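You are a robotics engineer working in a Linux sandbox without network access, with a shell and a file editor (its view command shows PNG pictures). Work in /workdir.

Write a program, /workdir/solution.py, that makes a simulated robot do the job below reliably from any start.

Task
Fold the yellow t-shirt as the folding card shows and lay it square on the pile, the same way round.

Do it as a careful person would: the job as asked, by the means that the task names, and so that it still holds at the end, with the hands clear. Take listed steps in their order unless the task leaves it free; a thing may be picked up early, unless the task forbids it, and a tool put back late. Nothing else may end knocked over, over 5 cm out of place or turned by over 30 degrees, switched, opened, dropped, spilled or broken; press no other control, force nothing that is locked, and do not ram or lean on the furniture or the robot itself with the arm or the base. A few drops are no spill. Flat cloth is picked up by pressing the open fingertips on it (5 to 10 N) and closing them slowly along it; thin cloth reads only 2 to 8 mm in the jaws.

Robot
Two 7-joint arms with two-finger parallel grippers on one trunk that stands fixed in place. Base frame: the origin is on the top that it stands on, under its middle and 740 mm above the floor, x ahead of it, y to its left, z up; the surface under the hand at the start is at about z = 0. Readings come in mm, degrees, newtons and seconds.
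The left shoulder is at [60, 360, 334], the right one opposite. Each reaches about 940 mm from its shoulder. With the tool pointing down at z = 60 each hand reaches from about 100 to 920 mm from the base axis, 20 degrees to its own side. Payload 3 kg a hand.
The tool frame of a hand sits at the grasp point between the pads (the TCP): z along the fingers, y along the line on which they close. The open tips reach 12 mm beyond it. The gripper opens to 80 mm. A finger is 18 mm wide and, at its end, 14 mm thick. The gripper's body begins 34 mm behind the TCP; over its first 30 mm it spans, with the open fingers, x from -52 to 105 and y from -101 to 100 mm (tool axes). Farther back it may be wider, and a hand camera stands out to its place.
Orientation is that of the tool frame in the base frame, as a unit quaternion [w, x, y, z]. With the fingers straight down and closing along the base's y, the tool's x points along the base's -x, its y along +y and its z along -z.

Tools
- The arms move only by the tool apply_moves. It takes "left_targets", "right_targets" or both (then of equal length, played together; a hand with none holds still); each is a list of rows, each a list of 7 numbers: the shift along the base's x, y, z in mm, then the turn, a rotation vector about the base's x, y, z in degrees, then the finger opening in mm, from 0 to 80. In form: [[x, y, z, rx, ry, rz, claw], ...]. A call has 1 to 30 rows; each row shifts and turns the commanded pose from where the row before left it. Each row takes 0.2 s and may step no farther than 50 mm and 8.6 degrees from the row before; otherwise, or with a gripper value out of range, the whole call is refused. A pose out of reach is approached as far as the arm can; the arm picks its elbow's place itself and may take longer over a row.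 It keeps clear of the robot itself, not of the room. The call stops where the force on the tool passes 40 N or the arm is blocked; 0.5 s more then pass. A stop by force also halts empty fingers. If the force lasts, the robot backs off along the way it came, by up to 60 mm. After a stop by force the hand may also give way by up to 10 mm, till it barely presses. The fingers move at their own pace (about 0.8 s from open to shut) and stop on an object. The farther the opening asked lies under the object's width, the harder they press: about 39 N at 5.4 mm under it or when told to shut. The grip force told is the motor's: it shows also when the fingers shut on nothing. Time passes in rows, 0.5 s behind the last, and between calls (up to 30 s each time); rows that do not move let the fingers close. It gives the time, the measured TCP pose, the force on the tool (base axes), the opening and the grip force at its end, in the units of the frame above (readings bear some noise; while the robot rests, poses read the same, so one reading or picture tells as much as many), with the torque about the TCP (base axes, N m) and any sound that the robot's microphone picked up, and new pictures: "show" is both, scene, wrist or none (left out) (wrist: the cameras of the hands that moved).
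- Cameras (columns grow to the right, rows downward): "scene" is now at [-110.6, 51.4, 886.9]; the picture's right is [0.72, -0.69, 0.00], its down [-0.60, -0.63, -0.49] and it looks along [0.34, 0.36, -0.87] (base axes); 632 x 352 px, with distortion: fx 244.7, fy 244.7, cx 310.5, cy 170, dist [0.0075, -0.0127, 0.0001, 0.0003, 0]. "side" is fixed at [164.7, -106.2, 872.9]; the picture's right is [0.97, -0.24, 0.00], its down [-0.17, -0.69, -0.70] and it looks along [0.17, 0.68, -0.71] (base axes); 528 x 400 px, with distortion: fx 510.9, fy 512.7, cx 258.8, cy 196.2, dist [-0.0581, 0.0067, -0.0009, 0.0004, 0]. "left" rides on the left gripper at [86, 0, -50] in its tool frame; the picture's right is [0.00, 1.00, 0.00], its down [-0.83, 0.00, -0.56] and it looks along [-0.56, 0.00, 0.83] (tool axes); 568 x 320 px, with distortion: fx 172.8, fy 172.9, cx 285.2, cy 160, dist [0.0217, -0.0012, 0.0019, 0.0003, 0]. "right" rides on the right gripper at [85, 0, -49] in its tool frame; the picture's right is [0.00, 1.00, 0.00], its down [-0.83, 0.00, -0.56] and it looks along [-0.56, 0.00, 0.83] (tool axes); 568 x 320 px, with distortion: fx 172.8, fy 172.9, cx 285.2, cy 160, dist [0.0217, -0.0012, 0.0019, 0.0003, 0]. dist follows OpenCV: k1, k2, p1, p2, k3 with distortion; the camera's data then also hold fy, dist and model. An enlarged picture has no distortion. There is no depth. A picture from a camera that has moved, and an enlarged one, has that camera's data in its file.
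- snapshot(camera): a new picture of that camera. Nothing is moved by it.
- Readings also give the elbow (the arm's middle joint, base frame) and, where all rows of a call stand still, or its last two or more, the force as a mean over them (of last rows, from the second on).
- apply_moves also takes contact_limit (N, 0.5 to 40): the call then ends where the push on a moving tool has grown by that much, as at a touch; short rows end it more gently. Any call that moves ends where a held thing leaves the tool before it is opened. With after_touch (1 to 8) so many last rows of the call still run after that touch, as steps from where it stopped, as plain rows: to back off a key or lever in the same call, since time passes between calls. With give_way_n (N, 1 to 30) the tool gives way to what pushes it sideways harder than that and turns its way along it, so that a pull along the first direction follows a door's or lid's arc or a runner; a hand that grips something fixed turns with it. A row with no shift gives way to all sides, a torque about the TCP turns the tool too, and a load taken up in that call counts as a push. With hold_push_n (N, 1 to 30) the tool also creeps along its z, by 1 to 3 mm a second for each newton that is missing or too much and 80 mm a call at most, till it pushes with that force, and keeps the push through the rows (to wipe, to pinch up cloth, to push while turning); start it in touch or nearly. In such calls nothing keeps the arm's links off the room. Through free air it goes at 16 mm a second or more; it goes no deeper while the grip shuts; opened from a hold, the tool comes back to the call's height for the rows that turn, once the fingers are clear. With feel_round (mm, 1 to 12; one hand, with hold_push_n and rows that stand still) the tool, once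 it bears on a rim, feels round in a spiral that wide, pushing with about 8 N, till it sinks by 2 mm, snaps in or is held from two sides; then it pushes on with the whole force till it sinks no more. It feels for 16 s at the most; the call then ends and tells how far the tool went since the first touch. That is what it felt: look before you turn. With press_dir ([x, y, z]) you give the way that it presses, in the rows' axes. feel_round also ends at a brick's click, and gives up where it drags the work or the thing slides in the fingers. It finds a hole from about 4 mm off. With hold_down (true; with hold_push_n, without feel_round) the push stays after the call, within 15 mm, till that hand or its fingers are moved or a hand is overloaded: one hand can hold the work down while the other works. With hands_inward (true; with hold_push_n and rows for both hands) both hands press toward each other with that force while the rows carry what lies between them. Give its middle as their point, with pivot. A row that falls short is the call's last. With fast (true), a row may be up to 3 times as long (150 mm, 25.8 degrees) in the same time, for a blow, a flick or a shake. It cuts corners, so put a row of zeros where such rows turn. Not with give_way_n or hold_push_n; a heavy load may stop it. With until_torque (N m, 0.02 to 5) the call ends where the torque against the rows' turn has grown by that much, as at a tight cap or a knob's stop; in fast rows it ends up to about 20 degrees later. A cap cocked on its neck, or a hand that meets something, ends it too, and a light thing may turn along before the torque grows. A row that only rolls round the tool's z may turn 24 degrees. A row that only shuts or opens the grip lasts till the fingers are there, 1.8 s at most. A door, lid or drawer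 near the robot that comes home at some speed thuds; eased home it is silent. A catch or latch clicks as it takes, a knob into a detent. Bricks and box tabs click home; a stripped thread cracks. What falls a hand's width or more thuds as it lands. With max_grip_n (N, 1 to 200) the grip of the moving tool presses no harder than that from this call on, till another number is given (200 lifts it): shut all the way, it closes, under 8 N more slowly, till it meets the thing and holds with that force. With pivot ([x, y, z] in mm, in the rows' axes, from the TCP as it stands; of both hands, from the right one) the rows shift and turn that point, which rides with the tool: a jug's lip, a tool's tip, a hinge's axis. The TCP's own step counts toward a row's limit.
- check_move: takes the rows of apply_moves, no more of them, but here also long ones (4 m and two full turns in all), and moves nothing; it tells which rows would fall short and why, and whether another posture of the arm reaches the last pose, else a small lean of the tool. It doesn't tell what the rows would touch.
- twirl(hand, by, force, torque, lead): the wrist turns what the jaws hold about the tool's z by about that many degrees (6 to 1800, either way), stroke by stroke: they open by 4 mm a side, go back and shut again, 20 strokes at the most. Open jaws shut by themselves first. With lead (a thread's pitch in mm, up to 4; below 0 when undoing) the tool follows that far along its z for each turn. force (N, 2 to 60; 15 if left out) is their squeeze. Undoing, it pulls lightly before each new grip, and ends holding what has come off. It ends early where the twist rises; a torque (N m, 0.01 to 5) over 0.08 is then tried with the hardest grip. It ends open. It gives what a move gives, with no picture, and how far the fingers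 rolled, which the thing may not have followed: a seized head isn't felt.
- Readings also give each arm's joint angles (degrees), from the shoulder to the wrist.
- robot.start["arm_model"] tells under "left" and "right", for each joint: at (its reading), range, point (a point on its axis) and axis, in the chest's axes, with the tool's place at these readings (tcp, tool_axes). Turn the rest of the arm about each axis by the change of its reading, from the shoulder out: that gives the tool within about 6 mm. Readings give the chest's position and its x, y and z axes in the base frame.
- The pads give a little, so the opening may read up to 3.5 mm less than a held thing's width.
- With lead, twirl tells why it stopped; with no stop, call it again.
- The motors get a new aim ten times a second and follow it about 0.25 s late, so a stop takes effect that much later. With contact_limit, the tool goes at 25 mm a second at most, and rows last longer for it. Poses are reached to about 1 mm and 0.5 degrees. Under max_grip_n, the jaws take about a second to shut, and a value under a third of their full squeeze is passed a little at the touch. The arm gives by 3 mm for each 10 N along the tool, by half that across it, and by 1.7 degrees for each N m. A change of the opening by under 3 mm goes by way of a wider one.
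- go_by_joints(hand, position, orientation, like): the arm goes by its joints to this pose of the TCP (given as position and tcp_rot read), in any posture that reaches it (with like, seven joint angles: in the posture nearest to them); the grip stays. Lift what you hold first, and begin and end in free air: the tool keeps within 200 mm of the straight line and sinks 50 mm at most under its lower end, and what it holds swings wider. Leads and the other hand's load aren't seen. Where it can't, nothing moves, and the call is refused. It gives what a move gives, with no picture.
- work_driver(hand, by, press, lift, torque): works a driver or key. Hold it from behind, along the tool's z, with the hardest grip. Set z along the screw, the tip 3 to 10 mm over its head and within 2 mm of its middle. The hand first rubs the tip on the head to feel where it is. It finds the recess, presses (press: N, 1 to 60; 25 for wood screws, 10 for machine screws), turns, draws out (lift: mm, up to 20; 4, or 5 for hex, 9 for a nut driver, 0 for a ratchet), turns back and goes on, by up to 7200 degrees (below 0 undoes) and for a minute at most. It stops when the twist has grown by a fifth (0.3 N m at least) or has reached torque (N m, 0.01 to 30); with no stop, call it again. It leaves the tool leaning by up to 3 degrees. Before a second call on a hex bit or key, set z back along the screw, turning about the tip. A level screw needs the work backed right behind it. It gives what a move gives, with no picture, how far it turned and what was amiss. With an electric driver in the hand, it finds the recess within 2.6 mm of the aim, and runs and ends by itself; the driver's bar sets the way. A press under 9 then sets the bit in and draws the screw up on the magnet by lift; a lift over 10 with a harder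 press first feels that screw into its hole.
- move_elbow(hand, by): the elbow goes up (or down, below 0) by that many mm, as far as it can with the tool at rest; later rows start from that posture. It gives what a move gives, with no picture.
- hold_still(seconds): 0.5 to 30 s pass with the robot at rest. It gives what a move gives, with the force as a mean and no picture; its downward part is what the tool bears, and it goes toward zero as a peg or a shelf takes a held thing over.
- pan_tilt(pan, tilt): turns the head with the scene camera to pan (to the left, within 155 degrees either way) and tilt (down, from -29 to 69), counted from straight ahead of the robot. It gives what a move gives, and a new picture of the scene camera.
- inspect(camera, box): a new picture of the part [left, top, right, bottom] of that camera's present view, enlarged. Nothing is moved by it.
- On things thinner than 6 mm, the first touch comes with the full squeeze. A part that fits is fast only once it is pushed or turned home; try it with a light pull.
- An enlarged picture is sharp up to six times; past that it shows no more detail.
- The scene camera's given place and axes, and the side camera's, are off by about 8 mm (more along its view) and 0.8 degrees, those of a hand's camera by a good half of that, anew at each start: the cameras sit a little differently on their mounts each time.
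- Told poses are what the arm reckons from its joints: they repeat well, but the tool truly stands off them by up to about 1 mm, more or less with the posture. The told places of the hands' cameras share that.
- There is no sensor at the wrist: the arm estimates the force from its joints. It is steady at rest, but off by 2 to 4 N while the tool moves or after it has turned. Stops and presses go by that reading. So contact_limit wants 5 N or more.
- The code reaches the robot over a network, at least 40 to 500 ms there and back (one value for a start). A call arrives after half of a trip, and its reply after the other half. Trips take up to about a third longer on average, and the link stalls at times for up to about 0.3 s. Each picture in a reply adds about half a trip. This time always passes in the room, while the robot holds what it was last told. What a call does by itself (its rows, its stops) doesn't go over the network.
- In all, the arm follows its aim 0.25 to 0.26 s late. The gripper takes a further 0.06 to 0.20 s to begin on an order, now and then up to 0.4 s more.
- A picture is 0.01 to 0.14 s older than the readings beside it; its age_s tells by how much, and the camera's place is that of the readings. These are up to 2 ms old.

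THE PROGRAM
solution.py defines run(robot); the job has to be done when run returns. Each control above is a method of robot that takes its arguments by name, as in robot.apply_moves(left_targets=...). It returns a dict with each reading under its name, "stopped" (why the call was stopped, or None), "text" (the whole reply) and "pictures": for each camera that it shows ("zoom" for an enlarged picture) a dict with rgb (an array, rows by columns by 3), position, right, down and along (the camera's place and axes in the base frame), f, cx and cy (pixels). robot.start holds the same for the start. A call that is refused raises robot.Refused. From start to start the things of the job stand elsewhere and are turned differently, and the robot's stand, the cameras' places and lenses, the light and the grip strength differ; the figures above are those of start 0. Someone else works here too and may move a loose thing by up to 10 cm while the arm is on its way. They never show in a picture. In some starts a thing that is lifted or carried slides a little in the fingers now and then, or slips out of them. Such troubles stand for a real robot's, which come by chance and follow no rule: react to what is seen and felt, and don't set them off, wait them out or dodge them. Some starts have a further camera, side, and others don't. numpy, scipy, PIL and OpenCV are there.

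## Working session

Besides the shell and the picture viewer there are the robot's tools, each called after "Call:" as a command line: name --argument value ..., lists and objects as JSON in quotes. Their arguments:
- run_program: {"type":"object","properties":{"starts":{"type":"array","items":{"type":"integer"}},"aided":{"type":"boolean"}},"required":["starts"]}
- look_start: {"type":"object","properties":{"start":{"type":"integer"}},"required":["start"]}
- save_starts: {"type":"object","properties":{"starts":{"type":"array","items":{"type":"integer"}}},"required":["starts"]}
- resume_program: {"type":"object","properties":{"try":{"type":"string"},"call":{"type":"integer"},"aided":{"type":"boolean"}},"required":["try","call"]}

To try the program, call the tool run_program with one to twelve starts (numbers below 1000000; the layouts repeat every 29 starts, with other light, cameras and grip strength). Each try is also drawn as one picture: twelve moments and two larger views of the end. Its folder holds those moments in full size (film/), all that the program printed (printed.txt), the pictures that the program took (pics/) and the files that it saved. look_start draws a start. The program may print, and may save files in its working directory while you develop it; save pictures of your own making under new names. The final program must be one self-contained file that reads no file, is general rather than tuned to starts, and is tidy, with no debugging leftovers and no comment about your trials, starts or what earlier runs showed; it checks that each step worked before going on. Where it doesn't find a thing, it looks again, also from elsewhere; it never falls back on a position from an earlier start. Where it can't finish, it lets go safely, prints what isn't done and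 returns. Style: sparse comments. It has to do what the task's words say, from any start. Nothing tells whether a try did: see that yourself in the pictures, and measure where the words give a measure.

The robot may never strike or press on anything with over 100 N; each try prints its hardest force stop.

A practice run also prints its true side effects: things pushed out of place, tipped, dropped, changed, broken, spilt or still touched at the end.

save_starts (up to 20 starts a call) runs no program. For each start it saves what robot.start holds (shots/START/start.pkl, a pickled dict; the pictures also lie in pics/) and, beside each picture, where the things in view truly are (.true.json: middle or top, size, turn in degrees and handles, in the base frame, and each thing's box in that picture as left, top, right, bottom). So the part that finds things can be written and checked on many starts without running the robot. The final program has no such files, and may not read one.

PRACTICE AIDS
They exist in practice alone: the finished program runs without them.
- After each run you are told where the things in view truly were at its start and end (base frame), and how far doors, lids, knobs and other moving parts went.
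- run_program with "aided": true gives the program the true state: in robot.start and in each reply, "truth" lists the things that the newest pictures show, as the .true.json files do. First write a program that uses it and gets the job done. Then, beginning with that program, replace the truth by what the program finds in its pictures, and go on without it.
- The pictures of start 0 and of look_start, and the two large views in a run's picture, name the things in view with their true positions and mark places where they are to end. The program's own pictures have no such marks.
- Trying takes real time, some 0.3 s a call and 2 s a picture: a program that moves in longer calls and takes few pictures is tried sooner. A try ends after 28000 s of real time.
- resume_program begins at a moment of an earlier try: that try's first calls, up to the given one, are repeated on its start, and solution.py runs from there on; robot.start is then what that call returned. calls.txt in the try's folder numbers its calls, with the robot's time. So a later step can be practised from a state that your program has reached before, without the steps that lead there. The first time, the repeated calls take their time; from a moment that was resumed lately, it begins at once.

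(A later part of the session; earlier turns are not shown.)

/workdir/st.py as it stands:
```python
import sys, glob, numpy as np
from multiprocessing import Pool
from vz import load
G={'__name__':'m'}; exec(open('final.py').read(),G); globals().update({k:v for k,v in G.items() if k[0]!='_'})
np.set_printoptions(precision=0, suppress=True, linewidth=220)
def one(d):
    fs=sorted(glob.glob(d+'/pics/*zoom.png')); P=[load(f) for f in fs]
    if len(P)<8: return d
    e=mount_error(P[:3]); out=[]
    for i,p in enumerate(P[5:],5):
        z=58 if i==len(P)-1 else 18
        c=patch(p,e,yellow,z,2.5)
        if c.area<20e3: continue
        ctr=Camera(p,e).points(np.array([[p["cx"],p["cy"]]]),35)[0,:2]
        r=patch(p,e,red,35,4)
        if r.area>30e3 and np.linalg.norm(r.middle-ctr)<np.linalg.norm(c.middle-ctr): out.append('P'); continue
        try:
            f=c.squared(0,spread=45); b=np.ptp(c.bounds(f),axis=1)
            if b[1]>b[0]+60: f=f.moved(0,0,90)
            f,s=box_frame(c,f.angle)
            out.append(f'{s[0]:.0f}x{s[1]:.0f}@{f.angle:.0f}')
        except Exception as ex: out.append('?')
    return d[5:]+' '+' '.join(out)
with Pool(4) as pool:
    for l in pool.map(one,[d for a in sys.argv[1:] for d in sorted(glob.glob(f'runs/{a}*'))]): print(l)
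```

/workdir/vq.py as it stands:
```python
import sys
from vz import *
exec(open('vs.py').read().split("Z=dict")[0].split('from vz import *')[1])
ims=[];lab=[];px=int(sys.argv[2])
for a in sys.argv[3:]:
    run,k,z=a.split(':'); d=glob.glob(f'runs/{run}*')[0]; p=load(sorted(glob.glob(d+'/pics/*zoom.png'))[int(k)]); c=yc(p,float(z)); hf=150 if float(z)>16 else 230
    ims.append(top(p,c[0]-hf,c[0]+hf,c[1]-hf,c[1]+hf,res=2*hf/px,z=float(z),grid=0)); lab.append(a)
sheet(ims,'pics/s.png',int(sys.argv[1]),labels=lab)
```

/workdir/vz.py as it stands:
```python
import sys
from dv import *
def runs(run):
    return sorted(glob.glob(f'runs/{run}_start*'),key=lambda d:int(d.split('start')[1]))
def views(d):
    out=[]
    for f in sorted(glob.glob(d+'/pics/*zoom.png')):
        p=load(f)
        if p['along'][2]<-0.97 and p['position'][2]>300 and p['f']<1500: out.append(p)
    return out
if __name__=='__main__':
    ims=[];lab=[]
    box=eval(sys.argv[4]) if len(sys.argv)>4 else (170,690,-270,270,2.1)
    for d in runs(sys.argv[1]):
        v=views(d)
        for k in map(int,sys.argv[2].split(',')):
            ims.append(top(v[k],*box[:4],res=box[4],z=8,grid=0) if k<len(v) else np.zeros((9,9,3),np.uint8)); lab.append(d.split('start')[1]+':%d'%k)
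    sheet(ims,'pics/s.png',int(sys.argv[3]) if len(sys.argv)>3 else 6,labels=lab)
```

Call:
run_program --starts '[725,732,727,728,729,733,734,738,740,744,749,751]'

```text
start 725: the program ran to its end; ended at 273 s after 137 calls; force stops 0; side effects: none; picture: runs/098_start725/film.png
truly, at the start (base frame, mm): yellow t-shirt middle [436.0, 450.0, 2.0], its own corners (two of the hem, then the upper outer ends) [[193.0, 600.0, 2.0], [217.0, 268.0, 2.0], [568.0, 207.0, 3.0], [533.0, 710.0, 3.0]], the middle of its top edge [639.0, 465.0, 2.0], 100% lying open; black thumb nut middle [436.0, -46.0, 70.0], turned -90.0 degrees; small wire guard middle [350.0, 40.0, 77.0], turned -90.0 degrees; spinner nut middle [350.0, 40.0, 61.0], turned -90.0 degrees; cracked propeller middle [350.0, 40.0, 40.0], turned -70.0 degrees; exhaust fan middle [350.0, 40.0, 37.0], turned -90.0 degrees; leaflet middle [689.0, -50.0, 133.0], turned -90.0 degrees; black thumb nut middle [264.0, 126.0, 70.0], turned -90.0 degrees; scrap tray middle [472.0, -200.0, 13.0], turned -90.0 degrees; new propeller middle [270.0, -185.0, 13.0], turned -93.0 degrees
truly, at the end (base frame, mm): yellow t-shirt middle [267.0, 789.0, 53.0], its own corners (two of the hem, then the upper outer ends) [[353.0, 837.0, 51.0], [370.0, 793.0, 49.0], [295.0, 806.0, 58.0], [303.0, 741.0, 51.0]], the middle of its top edge [367.0, 817.0, 49.0], 26% lying open; folded red t-shirt middle [276.0, 783.0, 31.0], turned -83.0 degrees; folded blue t-shirt middle [287.0, 792.0, 10.0], turned -85.0 degrees; worm shaft middle [390.0, -641.0, 19.0], turned -90.0 degrees; shaft rest middle [390.0, -640.0, 11.0], turned -90.0 degrees

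start 732: the program ran to its end; ended at 267 s after 127 calls; force stops 0; side effects: none; picture: runs/098_start732/film.png
truly, at the start (base frame, mm): yellow t-shirt middle [402.0, 426.0, 2.0], its own corners (two of the hem, then the upper outer ends) [[161.0, 578.0, 2.0], [181.0, 246.0, 2.0], [532.0, 181.0, 3.0], [501.0, 684.0, 3.0]], the middle of its top edge [604.0, 438.0, 2.0], 100% lying open; black thumb nut middle [386.0, -46.0, 70.0], turned -90.0 degrees; small wire guard middle [300.0, 40.0, 77.0], turned -90.0 degrees; leaflet middle [639.0, -50.0, 133.0], turned -90.0 degrees; cracked propeller middle [300.0, 40.0, 40.0], turned -70.0 degrees; exhaust fan middle [300.0, 40.0, 37.0], turned -90.0 degrees; black thumb nut middle [214.0, 126.0, 70.0], turned -90.0 degrees; scrap tray middle [422.0, -200.0, 13.0], turned -90.0 degrees; new propeller middle [220.0, -185.0, 13.0], turned -93.0 degrees
truly, at the end (base frame, mm): yellow t-shirt middle [264.0, 834.0, 53.0], its own corners (two of the hem, then the upper outer ends) [[336.0, 905.0, 52.0], [374.0, 861.0, 48.0], [288.0, 868.0, 62.0], [318.0, 812.0, 52.0]], the middle of its top edge [343.0, 896.0, 52.0], 26% lying open; folded red t-shirt middle [273.0, 840.0, 31.0], turned -56.0 degrees; folded blue t-shirt middle [278.0, 844.0, 10.0], turned -59.0 degrees; worm shaft middle [340.0, -640.0, 19.0], turned -90.0 degrees; folding card middle [630.0, 899.0, 107.0], turned -90.0 degrees; shaft rest middle [340.0, -640.0, 11.0], turned -90.0 degrees

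start 727: the program ran to its end; ended at 204 s after 101 calls; force stops 0; side effects: none; picture: runs/098_start727/film.png
truly, at the start (base frame, mm): yellow t-shirt middle [436.0, 0.0, 2.0], its own corners (two of the hem, then the upper outer ends) [[193.0, 150.0, 2.0], [217.0, -182.0, 2.0], [568.0, -243.0, 3.0], [533.0, 260.0, 3.0]], the middle of its top edge [639.0, 15.0, 2.0], 100% lying open; folding card middle [676.0, 371.0, 107.0], turned -86.0 degrees; folded red t-shirt middle [344.0, 392.0, 31.0], turned -120.0 degrees; folded blue t-shirt middle [352.0, 395.0, 10.0], turned -123.0 degrees; leaflet middle [689.0, -500.0, 133.0], turned -90.0 degrees; small wire guard middle [350.0, -410.0, 77.0], turned -90.0 degrees; exhaust fan middle [350.0, -410.0, 37.0], turned -90.0 degrees
truly, at the end (base frame, mm): yellow t-shirt middle [335.0, 403.0, 53.0], its own corners (two of the hem, then the upper outer ends) [[430.0, 375.0, 51.0], [408.0, 336.0, 49.0], [360.0, 400.0, 64.0], [343.0, 352.0, 51.0]], the middle of its top edge [421.0, 341.0, 48.0], 27% lying open; small wire guard middle [350.0, -410.0, 77.0], turned -90.0 degrees; black thumb nut middle [436.0, -496.0, 70.0], turned -90.0 degrees; cracked propeller middle [350.0, -410.0, 40.0], turned -70.0 degrees; exhaust fan middle [350.0, -410.0, 37.0], turned -90.0 degrees; black thumb nut middle [264.0, -324.0, 70.0], turned -90.0 degrees; folded red t-shirt middle [344.0, 392.0, 31.0], turned -120.0 degrees; folded blue t-shirt middle [352.0, 395.0, 10.0], turned -123.0 degrees; leaflet middle [689.0, -500.0, 133.0], turned -90.0 degrees; folding card middle [676.0, 371.0, 107.0], turned -86.0 degrees

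start 728: the program ran to its end; ended at 233 s after 113 calls; force stops 0; side effects: none; picture: runs/098_start728/film.png
truly, at the start (base frame, mm): yellow t-shirt middle [436.0, -99.0, 2.0], its own corners (two of the hem, then the upper outer ends) [[193.0, 50.0, 2.0], [217.0, -282.0, 2.0], [568.0, -343.0, 3.0], [533.0, 160.0, 3.0]], the middle of its top edge [639.0, -85.0, 2.0], 100% lying open; small wire guard middle [350.0, -510.0, 77.0], turned -90.0 degrees; spinner nut middle [350.0, -510.0, 61.0], turned -90.0 degrees; black thumb nut middle [264.0, -424.0, 70.0], turned -90.0 degrees; cracked propeller middle [350.0, -510.0, 40.0], turned -70.0 degrees; exhaust fan middle [350.0, -510.0, 37.0], turned -90.0 degrees; black thumb nut middle [436.0, -596.0, 70.0], turned -90.0 degrees; folding card middle [657.0, 333.0, 107.0], turned -94.0 degrees; leaflet middle [689.0, -600.0, 133.0], turned -90.0 degrees; folded red t-shirt middle [273.0, 224.0, 31.0], turned -96.0 degrees; folded blue t-shirt middle [283.0, 221.0, 10.0], turned -98.0 degrees
truly, at the end (base frame, mm): yellow t-shirt middle [266.0, 228.0, 53.0], its own corners (two of the hem, then the upper outer ends) [[354.0, 283.0, 51.0], [353.0, 201.0, 53.0], [301.0, 253.0, 46.0], [299.0, 200.0, 64.0]], the middle of its top edge [367.0, 208.0, 43.0], 28% lying open; small wire guard middle [350.0, -510.0, 77.0], turned -90.0 degrees; black thumb nut middle [264.0, -424.0, 70.0], turned -90.0 degrees; black thumb nut middle [436.0, -596.0, 70.0], turned -90.0 degrees; folded red t-shirt middle [273.0, 224.0, 31.0], turned -96.0 degrees; cracked propeller middle [350.0, -510.0, 40.0], turned -70.0 degrees; exhaust fan middle [350.0, -510.0, 37.0], turned -90.0 degrees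; folded blue t-shirt middle [283.0, 221.0, 10.0], turned -98.0 degrees

start 729: the program ran to its end; ended at 223 s after 99 calls; force stops 0; side effects: none; picture: runs/098_start729/film.png
truly, at the start (base frame, mm): yellow t-shirt middle [436.0, 101.0, 2.0], its own corners (two of the hem, then the upper outer ends) [[193.0, 250.0, 2.0], [217.0, -82.0, 2.0], [568.0, -143.0, 3.0], [533.0, 360.0, 3.0]], the middle of its top edge [638.0, 115.0, 2.0], 100% lying open; folding card middle [662.0, 548.0, 107.0], turned -88.0 degrees; folded red t-shirt middle [292.0, 453.0, 31.0], turned -64.0 degrees; folded blue t-shirt middle [298.0, 459.0, 10.0], turned -67.0 degrees; small wire guard middle [350.0, -310.0, 77.0], turned -90.0 degrees; black thumb nut middle [264.0, -224.0, 70.0], turned -90.0 degrees; cracked propeller middle [350.0, -310.0, 40.0], turned -70.0 degrees; black thumb nut middle [436.0, -396.0, 70.0], turned -90.0 degrees; leaflet middle [689.0, -400.0, 133.0], turned -90.0 degrees; exhaust fan middle [350.0, -310.0, 37.0], turned -90.0 degrees
truly, at the end (base frame, mm): yellow t-shirt middle [282.0, 454.0, 53.0], its own corners (two of the hem, then the upper outer ends) [[354.0, 514.0, 54.0], [370.0, 474.0, 48.0], [296.0, 486.0, 63.0], [333.0, 430.0, 52.0]], the middle of its top edge [378.0, 498.0, 43.0], 27% lying open; black thumb nut middle [436.0, -396.0, 70.0], turned -90.0 degrees; small wire guard middle [350.0, -310.0, 77.0], turned -90.0 degrees; folded red t-shirt middle [291.0, 453.0, 31.0], turned -64.0 degrees; cracked propeller middle [350.0, -310.0, 40.0], turned -70.0 degrees; exhaust fan middle [350.0, -310.0, 37.0], turned -90.0 degrees; folded blue t-shirt middle [298.0, 459.0, 10.0], turned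 -67.0 degrees; black thumb nut middle [264.0, -224.0, 70.0], turned -90.0 degrees; scrap tray middle [472.0, -550.0, 13.0], turned -90.0 degrees; new propeller middle [270.0, -535.0, 13.0], turned -93.0 degrees; leaflet middle [689.0, -400.0, 133.0], turned -90.0 degrees

start 733: the program ran to its end; ended at 201 s after 101 calls; force stops 0; side effects: none; picture: runs/098_start733/film.png
truly, at the start (base frame, mm): yellow t-shirt middle [436.0, 0.0, 2.0], its own corners (two of the hem, then the upper outer ends) [[193.0, 150.0, 2.0], [217.0, -182.0, 2.0], [568.0, -243.0, 3.0], [533.0, 260.0, 3.0]], the middle of its top edge [639.0, 15.0, 2.0], 100% lying open; leaflet middle [689.0, -500.0, 133.0], turned -90.0 degrees; folding card middle [684.0, 407.0, 107.0], turned -92.0 degrees; small wire guard middle [350.0, -410.0, 77.0], turned -90.0 degrees; spinner nut middle [350.0, -410.0, 61.0], turned -90.0 degrees; black thumb nut middle [436.0, -496.0, 70.0], turned -90.0 degrees; cracked propeller middle [350.0, -410.0, 40.0], turned -70.0 degrees; exhaust fan middle [350.0, -410.0, 37.0], turned -90.0 degrees; black thumb nut middle [264.0, -324.0, 70.0], turned -90.0 degrees; folded red t-shirt middle [422.0, 392.0, 31.0], turned -78.0 degrees; folded blue t-shirt middle [432.0, 404.0, 10.0], turned -81.0 degrees
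truly, at the end (base frame, mm): yellow t-shirt middle [406.0, 390.0, 53.0], its own corners (two of the hem, then the upper outer ends) [[487.0, 446.0, 51.0], [505.0, 379.0, 49.0], [438.0, 408.0, 62.0], [451.0, 345.0, 52.0]], the middle of its top edge [509.0, 410.0, 43.0], 27% lying open; small wire guard middle [350.0, -410.0, 77.0], turned -90.0 degrees; black thumb nut middle [436.0, -496.0, 70.0], turned -90.0 degrees; spinner nut middle [350.0, -410.0, 61.0], turned -90.0 degrees; cracked propeller middle [350.0, -410.0, 40.0], turned -70.0 degrees; exhaust fan middle [350.0, -410.0, 37.0], turned -90.0 degrees; black thumb nut middle [264.0, -324.0, 70.0], turned -90.0 degrees; folded red t-shirt middle [422.0, 392.0, 31.0], turned -78.0 degrees; folding card middle [684.0, 407.0, 107.0], turned -92.0 degrees; folded blue t-shirt middle [432.0, 404.0, 10.0], turned -81.0 degrees; leaflet middle [689.0, -500.0, 133.0], turned -90.0 degrees

start 734: the program ran to its end; ended at 277 s after 117 calls; force stops 0; side effects: none; picture: runs/098_start734/film.png
truly, at the start (base frame, mm): yellow t-shirt middle [436.0, 301.0, 2.0], its own corners (two of the hem, then the upper outer ends) [[193.0, 450.0, 2.0], [217.0, 118.0, 2.0], [568.0, 57.0, 3.0], [533.0, 560.0, 3.0]], the middle of its top edge [638.0, 315.0, 2.0], 100% lying open; small wire guard middle [350.0, -110.0, 77.0], turned -90.0 degrees; black thumb nut middle [436.0, -196.0, 70.0], turned -90.0 degrees; cracked propeller middle [350.0, -110.0, 40.0], turned -70.0 degrees; leaflet middle [689.0, -200.0, 133.0], turned -90.0 degrees; exhaust fan middle [350.0, -110.0, 37.0], turned -90.0 degrees; folded red t-shirt middle [209.0, 610.0, 31.0], turned -78.0 degrees; folded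 blue t-shirt middle [219.0, 623.0, 10.0], turned -81.0 degrees; folding card middle [665.0, 731.0, 107.0], turned -99.0 degrees
truly, at the end (base frame, mm): yellow t-shirt middle [202.0, 611.0, 54.0], its own corners (two of the hem, then the upper outer ends) [[267.0, 688.0, 55.0], [294.0, 626.0, 49.0], [197.0, 636.0, 60.0], [247.0, 585.0, 51.0]], the middle of its top edge [303.0, 631.0, 43.0], 26% lying open; folded red t-shirt middle [209.0, 610.0, 31.0], turned -78.0 degrees; folded blue t-shirt middle [219.0, 623.0, 10.0], turned -81.0 degrees; black thumb nut middle [436.0, -196.0, 70.0], turned -90.0 degrees; scrap tray middle [472.0, -350.0, 13.0], turned -90.0 degrees; new propeller middle [270.0, -335.0, 13.0], turned -93.0 degrees

start 738: the program ran to its end; ended at 233 s after 105 calls; force stops 0; side effects: none; picture: runs/098_start738/film.png
truly, at the start (base frame, mm): yellow t-shirt middle [436.0, 0.0, 2.0], its own corners (two of the hem, then the upper outer ends) [[193.0, 150.0, 2.0], [217.0, -182.0, 2.0], [568.0, -243.0, 3.0], [533.0, 260.0, 3.0]], the middle of its top edge [639.0, 15.0, 2.0], 100% lying open; folding card middle [668.0, 418.0, 107.0], turned -96.0 degrees; leaflet middle [689.0, -500.0, 133.0], turned -90.0 degrees; small wire guard middle [350.0, -410.0, 77.0], turned -90.0 degrees; spinner nut middle [350.0, -410.0, 61.0], turned -90.0 degrees; cracked propeller middle [350.0, -410.0, 40.0], turned -70.0 degrees; exhaust fan middle [350.0, -410.0, 37.0], turned -90.0 degrees; black thumb nut middle [264.0, -324.0, 70.0], turned -90.0 degrees; folded red t-shirt middle [351.0, 371.0, 31.0], turned -88.0 degrees; folded blue t-shirt middle [361.0, 376.0, 10.0], turned -91.0 degrees
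truly, at the end (base frame, mm): yellow t-shirt middle [345.0, 374.0, 53.0], its own corners (two of the hem, then the upper outer ends) [[431.0, 422.0, 51.0], [441.0, 353.0, 50.0], [387.0, 386.0, 67.0], [386.0, 334.0, 52.0]], the middle of its top edge [450.0, 364.0, 43.0], 27% lying open; small wire guard middle [350.0, -410.0, 77.0], turned -90.0 degrees; black thumb nut middle [436.0, -496.0, 70.0], turned -90.0 degrees; spinner nut middle [350.0, -410.0, 61.0], turned -90.0 degrees; cracked propeller middle [350.0, -410.0, 40.0], turned -70.0 degrees; exhaust fan middle [350.0, -410.0, 37.0], turned -90.0 degrees; black thumb nut middle [264.0, -324.0, 70.0], turned -90.0 degrees; folded red t-shirt middle [351.0, 371.0, 31.0], turned -88.0 degrees; folded blue t-shirt middle [361.0, 376.0, 10.0], turned -91.0 degrees; folding card middle [668.0, 418.0, 107.0], turned -96.0 degrees; leaflet middle [689.0, -500.0, 133.0], turned -90.0 degrees

start 740: the program ran to its end; ended at 230 s after 99 calls; force stops 0; side effects: none; picture: runs/098_start740/film.png
truly, at the start (base frame, mm): yellow t-shirt middle [436.0, 1.0, 2.0], its own corners (two of the hem, then the upper outer ends) [[193.0, 150.0, 2.0], [217.0, -182.0, 2.0], [568.0, -243.0, 3.0], [533.0, 260.0, 3.0]], the middle of its top edge [639.0, 15.0, 2.0], 100% lying open; folding card middle [682.0, 401.0, 107.0], turned -92.0 degrees; small wire guard middle [350.0, -410.0, 77.0], turned -90.0 degrees; spinner nut middle [350.0, -410.0, 61.0], turned -90.0 degrees; cracked propeller middle [350.0, -410.0, 40.0], turned -70.0 degrees; exhaust fan middle [350.0, -410.0, 37.0], turned -90.0 degrees; black thumb nut middle [436.0, -496.0, 70.0], turned -90.0 degrees; folded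 red t-shirt middle [386.0, 389.0, 31.0], turned -69.0 degrees; leaflet middle [689.0, -500.0, 133.0], turned -90.0 degrees; folded blue t-shirt middle [394.0, 398.0, 10.0], turned -72.0 degrees
truly, at the end (base frame, mm): yellow t-shirt middle [374.0, 387.0, 53.0], its own corners (two of the hem, then the upper outer ends) [[453.0, 461.0, 52.0], [469.0, 369.0, 56.0], [405.0, 417.0, 60.0], [418.0, 352.0, 52.0]], the middle of its top edge [475.0, 418.0, 45.0], 27% lying open; small wire guard middle [350.0, -410.0, 77.0], turned -90.0 degrees; black thumb nut middle [436.0, -496.0, 70.0], turned -90.0 degrees; cracked propeller middle [350.0, -410.0, 40.0], turned -70.0 degrees; exhaust fan middle [350.0, -410.0, 37.0], turned -90.0 degrees; black thumb nut middle [264.0, -324.0, 70.0], turned -90.0 degrees; folded red t-shirt middle [386.0, 390.0, 31.0], turned -69.0 degrees; folded blue t-shirt middle [394.0, 398.0, 10.0], turned -72.0 degrees; folding card middle [682.0, 401.0, 107.0], turned -92.0 degrees; leaflet middle [689.0, -500.0, 133.0], turned -90.0 degrees

start 744: the program ran to its end; ended at 241 s after 115 calls; force stops 0; side effects: none; picture: runs/098_start744/film.png
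truly, at the start (base frame, mm): yellow t-shirt middle [436.0, 200.0, 2.0], its own corners (two of the hem, then the upper outer ends) [[193.0, 350.0, 2.0], [217.0, 18.0, 2.0], [568.0, -43.0, 3.0], [533.0, 460.0, 3.0]], the middle of its top edge [639.0, 215.0, 2.0], 100% lying open; folding card middle [652.0, 621.0, 107.0], turned -87.0 degrees; small wire guard middle [350.0, -210.0, 77.0], turned -90.0 degrees; folded red t-shirt middle [215.0, 554.0, 31.0], turned -90.0 degrees; leaflet middle [689.0, -300.0, 133.0], turned -90.0 degrees; folded blue t-shirt middle [225.0, 557.0, 10.0], turned -93.0 degrees; exhaust fan middle [350.0, -210.0, 37.0], turned -90.0 degrees; black thumb nut middle [436.0, -296.0, 70.0], turned -90.0 degrees
truly, at the end (base frame, mm): yellow t-shirt middle [205.0, 554.0, 53.0], its own corners (two of the hem, then the upper outer ends) [[301.0, 568.0, 51.0], [305.0, 521.0, 51.0], [240.0, 576.0, 65.0], [235.0, 509.0, 51.0]], the middle of its top edge [307.0, 554.0, 53.0], 26% lying open; black thumb nut middle [436.0, -296.0, 70.0], turned -90.0 degrees; folded red t-shirt middle [214.0, 554.0, 31.0], turned -90.0 degrees; small wire guard middle [350.0, -210.0, 77.0], turned -90.0 degrees; folded blue t-shirt middle [225.0, 557.0, 10.0], turned -93.0 degrees; scrap tray middle [472.0, -450.0, 13.0], turned -90.0 degrees; spinner nut middle [350.0, -210.0, 61.0], turned -90.0 degrees; new propeller middle [270.0, -435.0, 13.0], turned -93.0 degrees; cracked propeller middle [350.0, -210.0, 40.0], turned -70.0 degrees; exhaust fan middle [350.0, -210.0, 37.0], turned -90.0 degrees; leaflet middle [689.0, -300.0, 133.0], turned -90.0 degrees

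start 749: the program ran to its end; ended at 204 s after 102 calls; force stops 0; side effects: none; picture: runs/098_start749/film.png
truly, at the start (base frame, mm): yellow t-shirt middle [436.0, 0.0, 2.0], its own corners (two of the hem, then the upper outer ends) [[193.0, 150.0, 2.0], [217.0, -182.0, 2.0], [568.0, -243.0, 3.0], [533.0, 260.0, 3.0]], the middle of its top edge [639.0, 15.0, 2.0], 100% lying open; folding card middle [600.0, 441.0, 107.0], turned -87.0 degrees; folded red t-shirt middle [315.0, 386.0, 31.0], turned -121.0 degrees; small wire guard middle [350.0, -410.0, 77.0], turned -90.0 degrees; black thumb nut middle [264.0, -324.0, 70.0], turned -90.0 degrees; folded blue t-shirt middle [323.0, 389.0, 10.0], turned -123.0 degrees; spinner nut middle [350.0, -410.0, 61.0], turned -90.0 degrees; cracked propeller middle [350.0, -410.0, 40.0], turned -70.0 degrees; exhaust fan middle [350.0, -410.0, 37.0], turned -90.0 degrees; black thumb nut middle [436.0, -496.0, 70.0], turned -90.0 degrees
truly, at the end (base frame, mm): yellow t-shirt middle [310.0, 392.0, 53.0], its own corners (two of the hem, then the upper outer ends) [[409.0, 361.0, 51.0], [392.0, 328.0, 51.0], [348.0, 389.0, 69.0], [314.0, 327.0, 51.0]], the middle of its top edge [397.0, 347.0, 50.0], 26% lying open; small wire guard middle [350.0, -410.0, 77.0], turned -90.0 degrees; black thumb nut middle [436.0, -496.0, 70.0], turned -90.0 degrees; cracked propeller middle [350.0, -410.0, 40.0], turned -70.0 degrees; exhaust fan middle [350.0, -410.0, 37.0], turned -90.0 degrees; black thumb nut middle [264.0, -324.0, 70.0], turned -90.0 degrees; folded red t-shirt middle [315.0, 386.0, 31.0], turned -121.0 degrees; folded blue t-shirt middle [323.0, 389.0, 10.0], turned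 -123.0 degrees; folding card middle [600.0, 441.0, 107.0], turned -87.0 degrees; leaflet middle [689.0, -500.0, 133.0], turned -90.0 degrees

start 751: the program ran to its end; ended at 225 s after 110 calls; force stops 0; side effects: none; picture: runs/098_start751/film.png
truly, at the start (base frame, mm): yellow t-shirt middle [436.0, -99.0, 2.0], its own corners (two of the hem, then the upper outer ends) [[193.0, 50.0, 2.0], [217.0, -282.0, 2.0], [568.0, -343.0, 3.0], [533.0, 160.0, 3.0]], the middle of its top edge [639.0, -85.0, 2.0], 100% lying open; small wire guard middle [350.0, -510.0, 77.0], turned -90.0 degrees; black thumb nut middle [436.0, -596.0, 70.0], turned -90.0 degrees; cracked propeller middle [350.0, -510.0, 40.0], turned -70.0 degrees; exhaust fan middle [350.0, -510.0, 37.0], turned -90.0 degrees; folding card middle [638.0, 337.0, 107.0], turned -95.0 degrees; leaflet middle [689.0, -600.0, 133.0], turned -90.0 degrees; folded red t-shirt middle [284.0, 239.0, 31.0], turned -101.0 degrees; folded blue t-shirt middle [294.0, 237.0, 10.0], turned -103.0 degrees
truly, at the end (base frame, mm): yellow t-shirt middle [277.0, 244.0, 53.0], its own corners (two of the hem, then the upper outer ends) [[373.0, 273.0, 51.0], [349.0, 201.0, 50.0], [298.0, 251.0, 46.0], [284.0, 211.0, 64.0]], the middle of its top edge [385.0, 216.0, 58.0], 27% lying open; small wire guard middle [350.0, -510.0, 77.0], turned -90.0 degrees; black thumb nut middle [264.0, -424.0, 70.0], turned -90.0 degrees; black thumb nut middle [436.0, -596.0, 70.0], turned -90.0 degrees; folded red t-shirt middle [284.0, 239.0, 31.0], turned -101.0 degrees; cracked propeller middle [350.0, -510.0, 40.0], turned -70.0 degrees; exhaust fan middle [350.0, -510.0, 37.0], turned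 -90.0 degrees; folded blue t-shirt middle [294.0, 237.0, 10.0], turned -103.0 degrees
```

```bash
cd /workdir; cp final.py final_098.py; cmp solution.py runs/098_start751/solution.py && echo same; cat runs/098_*/printed.txt; python meas2.py 098; python vq.py 4 380 $(for d in runs/098_*; do echo ${d#runs/}:-1:52; done)
```

```text
same
098_start725 own [1. 7.] inpile [ 3. 17.] edges [-1.  3.  2. 15.] before [3. 6.] w [185. 181. 184.] pile [213. 177.] 5 124
098_start727 own [ 6. 10.] inpile [ 7. 14.] edges [ 7. -1.  3. 11.] before [ 2. 10.] w [179. 187. 183.] pile [213. 177.] -4 140
098_start728 own [ 6. 18.] inpile [ 6. 19.] edges [ 1.  5.  6. 13.] before [ 2. 13.] w [196. 192. 197.] pile [213. 178.] 1 95
098_start729 own [ 4. 13.] inpile [ 5. 14.] edges [-1.  5.  4.  9.] before [-3. 12.] w [193. 187. 186.] pile [213. 178.] -1 103
098_start732 own [ 2. 10.] inpile [ 2. 10.] edges [2. 0. 5. 5.] before [0. 3.] w [186. 187. 189.] pile [215. 179.] 0 97
098_start733 own [ 7. 17.] inpile [11. 18.] edges [11.  0. 10.  8.] before [ 7. 16.] w [189. 193. 197.] pile [214. 178.] -2 100
098_start734 own [1. 7.] inpile [1. 7.] edges [-3.  3.  4.  3.] before [4. 5.] w [186. 179. 177.] pile [212. 177.] 1 120
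098_start738 own [10. 15.] inpile [10. 15.] edges [ 0. 10.  6.  9.] before [ 6. 12.] w [182. 193. 190.] pile [213. 177.] 0 120
098_start740 own [ 3. 17.] inpile [ 8. 19.] edges [ 7.  1. 11.  8.] before [ 2. 11.] w [185. 190. 196.] pile [214. 177.] -3 95
098_start744 own [-1. 16.] inpile [ 2. 18.] edges [ 7. -5. 12.  6.] before [-1.  5.] w [184. 189. 195.] pile [214. 177.] -3 131
098_start749 own [3. 5.] inpile [2. 5.] edges [ 2.  1. -1.  5.] before [0. 5.] w [171. 181. 184.] pile [213. 178.] 1 140
098_start751 own [ 4. 18.] inpile [ 5. 18.] edges [-2.  7.  6. 13.] before [-6. 12.] w [195. 194. 187.] pile [213. 177.] -1 100
1 [ 4. 13.] [3. 5.]
2 [ 5. 15.] [3. 5.]
3 [2. 3. 6. 9.] [4. 4. 4. 3.]
4 [1. 9.] [4. 4.]
5 [186. 188. 189.] [7. 5. 6.]
```

View /workdir/pics/s.png

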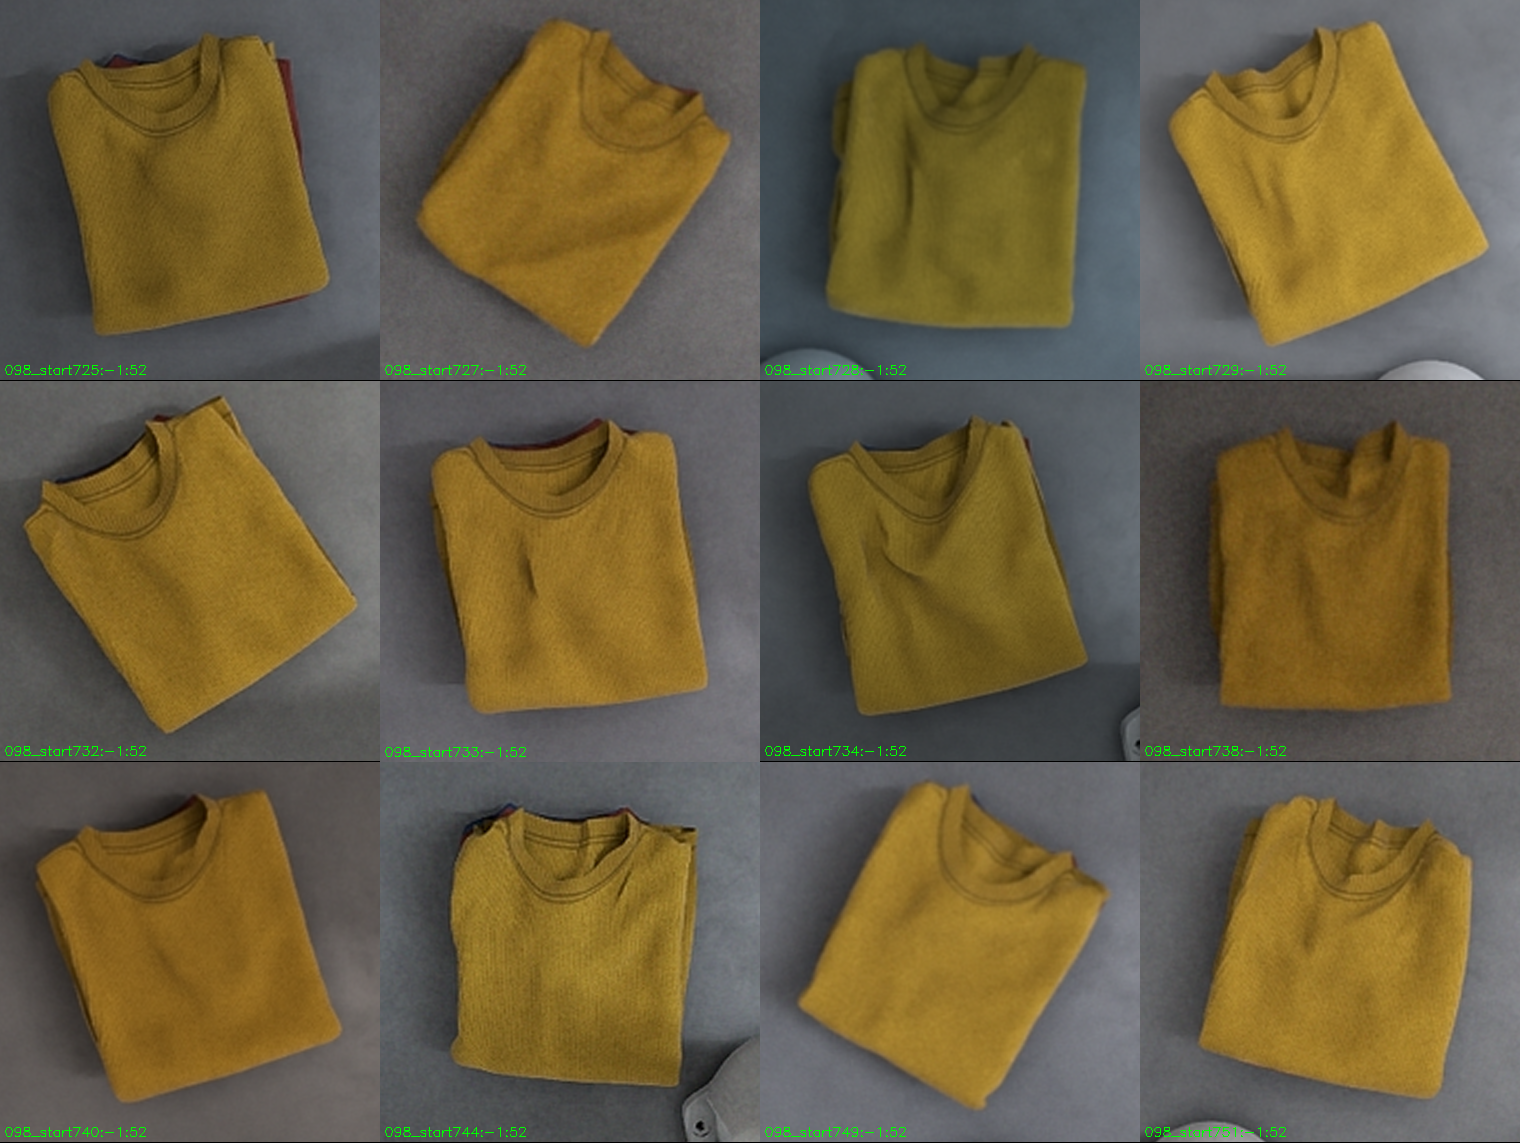

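```bash
cd /workdir && cmp final.py solution.py && cmp solution.py runs/098_start725/solution.py && echo identical; grep -nE "open\(|np\.load|truth|print\(|pickle" solution.py; python st.py 098
```

```text
identical
939:        print(f'Not done: {"; ".join(name for _, name in steps_left)} ({trouble})')
098_start725 428x174@86 399x176@6 230x182@6 232x180@-4 213x175@-0 P 215x175@0 214x179@6 210x179@13
098_start727 425x177@2 230x186@4 195x185@0 P 212x185@-30 215x182@-34
098_start728 426x181@4 417x184@-1 231x189@2 213x185@-2 P 214x187@-4 215x191@-3
098_start729 425x178@1 226x188@2 208x186@2 P 209x187@27 214x185@26
098_start732 433x173@86 399x178@-8 225x178@-8 211x176@-7 P 212x178@-7 214x180@31 214x184@35
098_start733 429x179@1 235x190@3 218x188@5 P 220x191@11 218x188@10
098_start734 428x260@-5 423x171@2 408x173@1 231x181@4 213x175@1 P 215x179@13 210x178@14
098_start738 431x264@-5 428x177@3 235x184@2 220x180@4 P 217x184@3 219x185@2
098_start740 428x176@2 233x184@3 210x182@3 P 214x186@23 212x187@18
098_start744 428x177@0 418x178@2 227x183@9 211x177@6 P 211x178@-1 209x185@-2
098_start749 423x173@1 225x181@1 210x180@2 P 211x180@-33 213x177@-29
098_start751 425x180@3 416x182@-2 230x188@0 194x183@-10 P 205x186@-12 214x189@-10
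```

View /workdir/runs/098_start738/film.png

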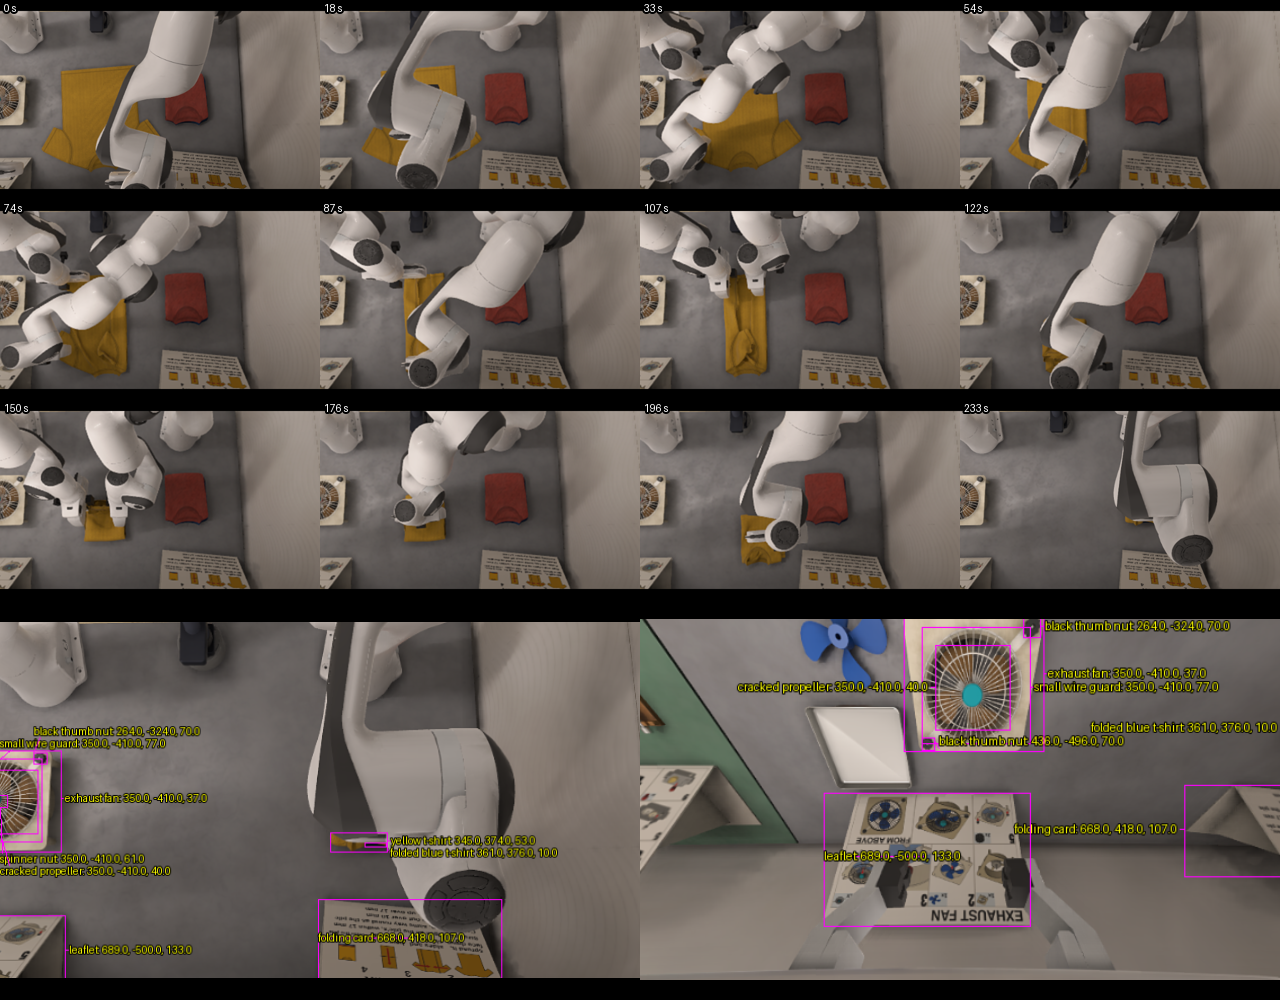

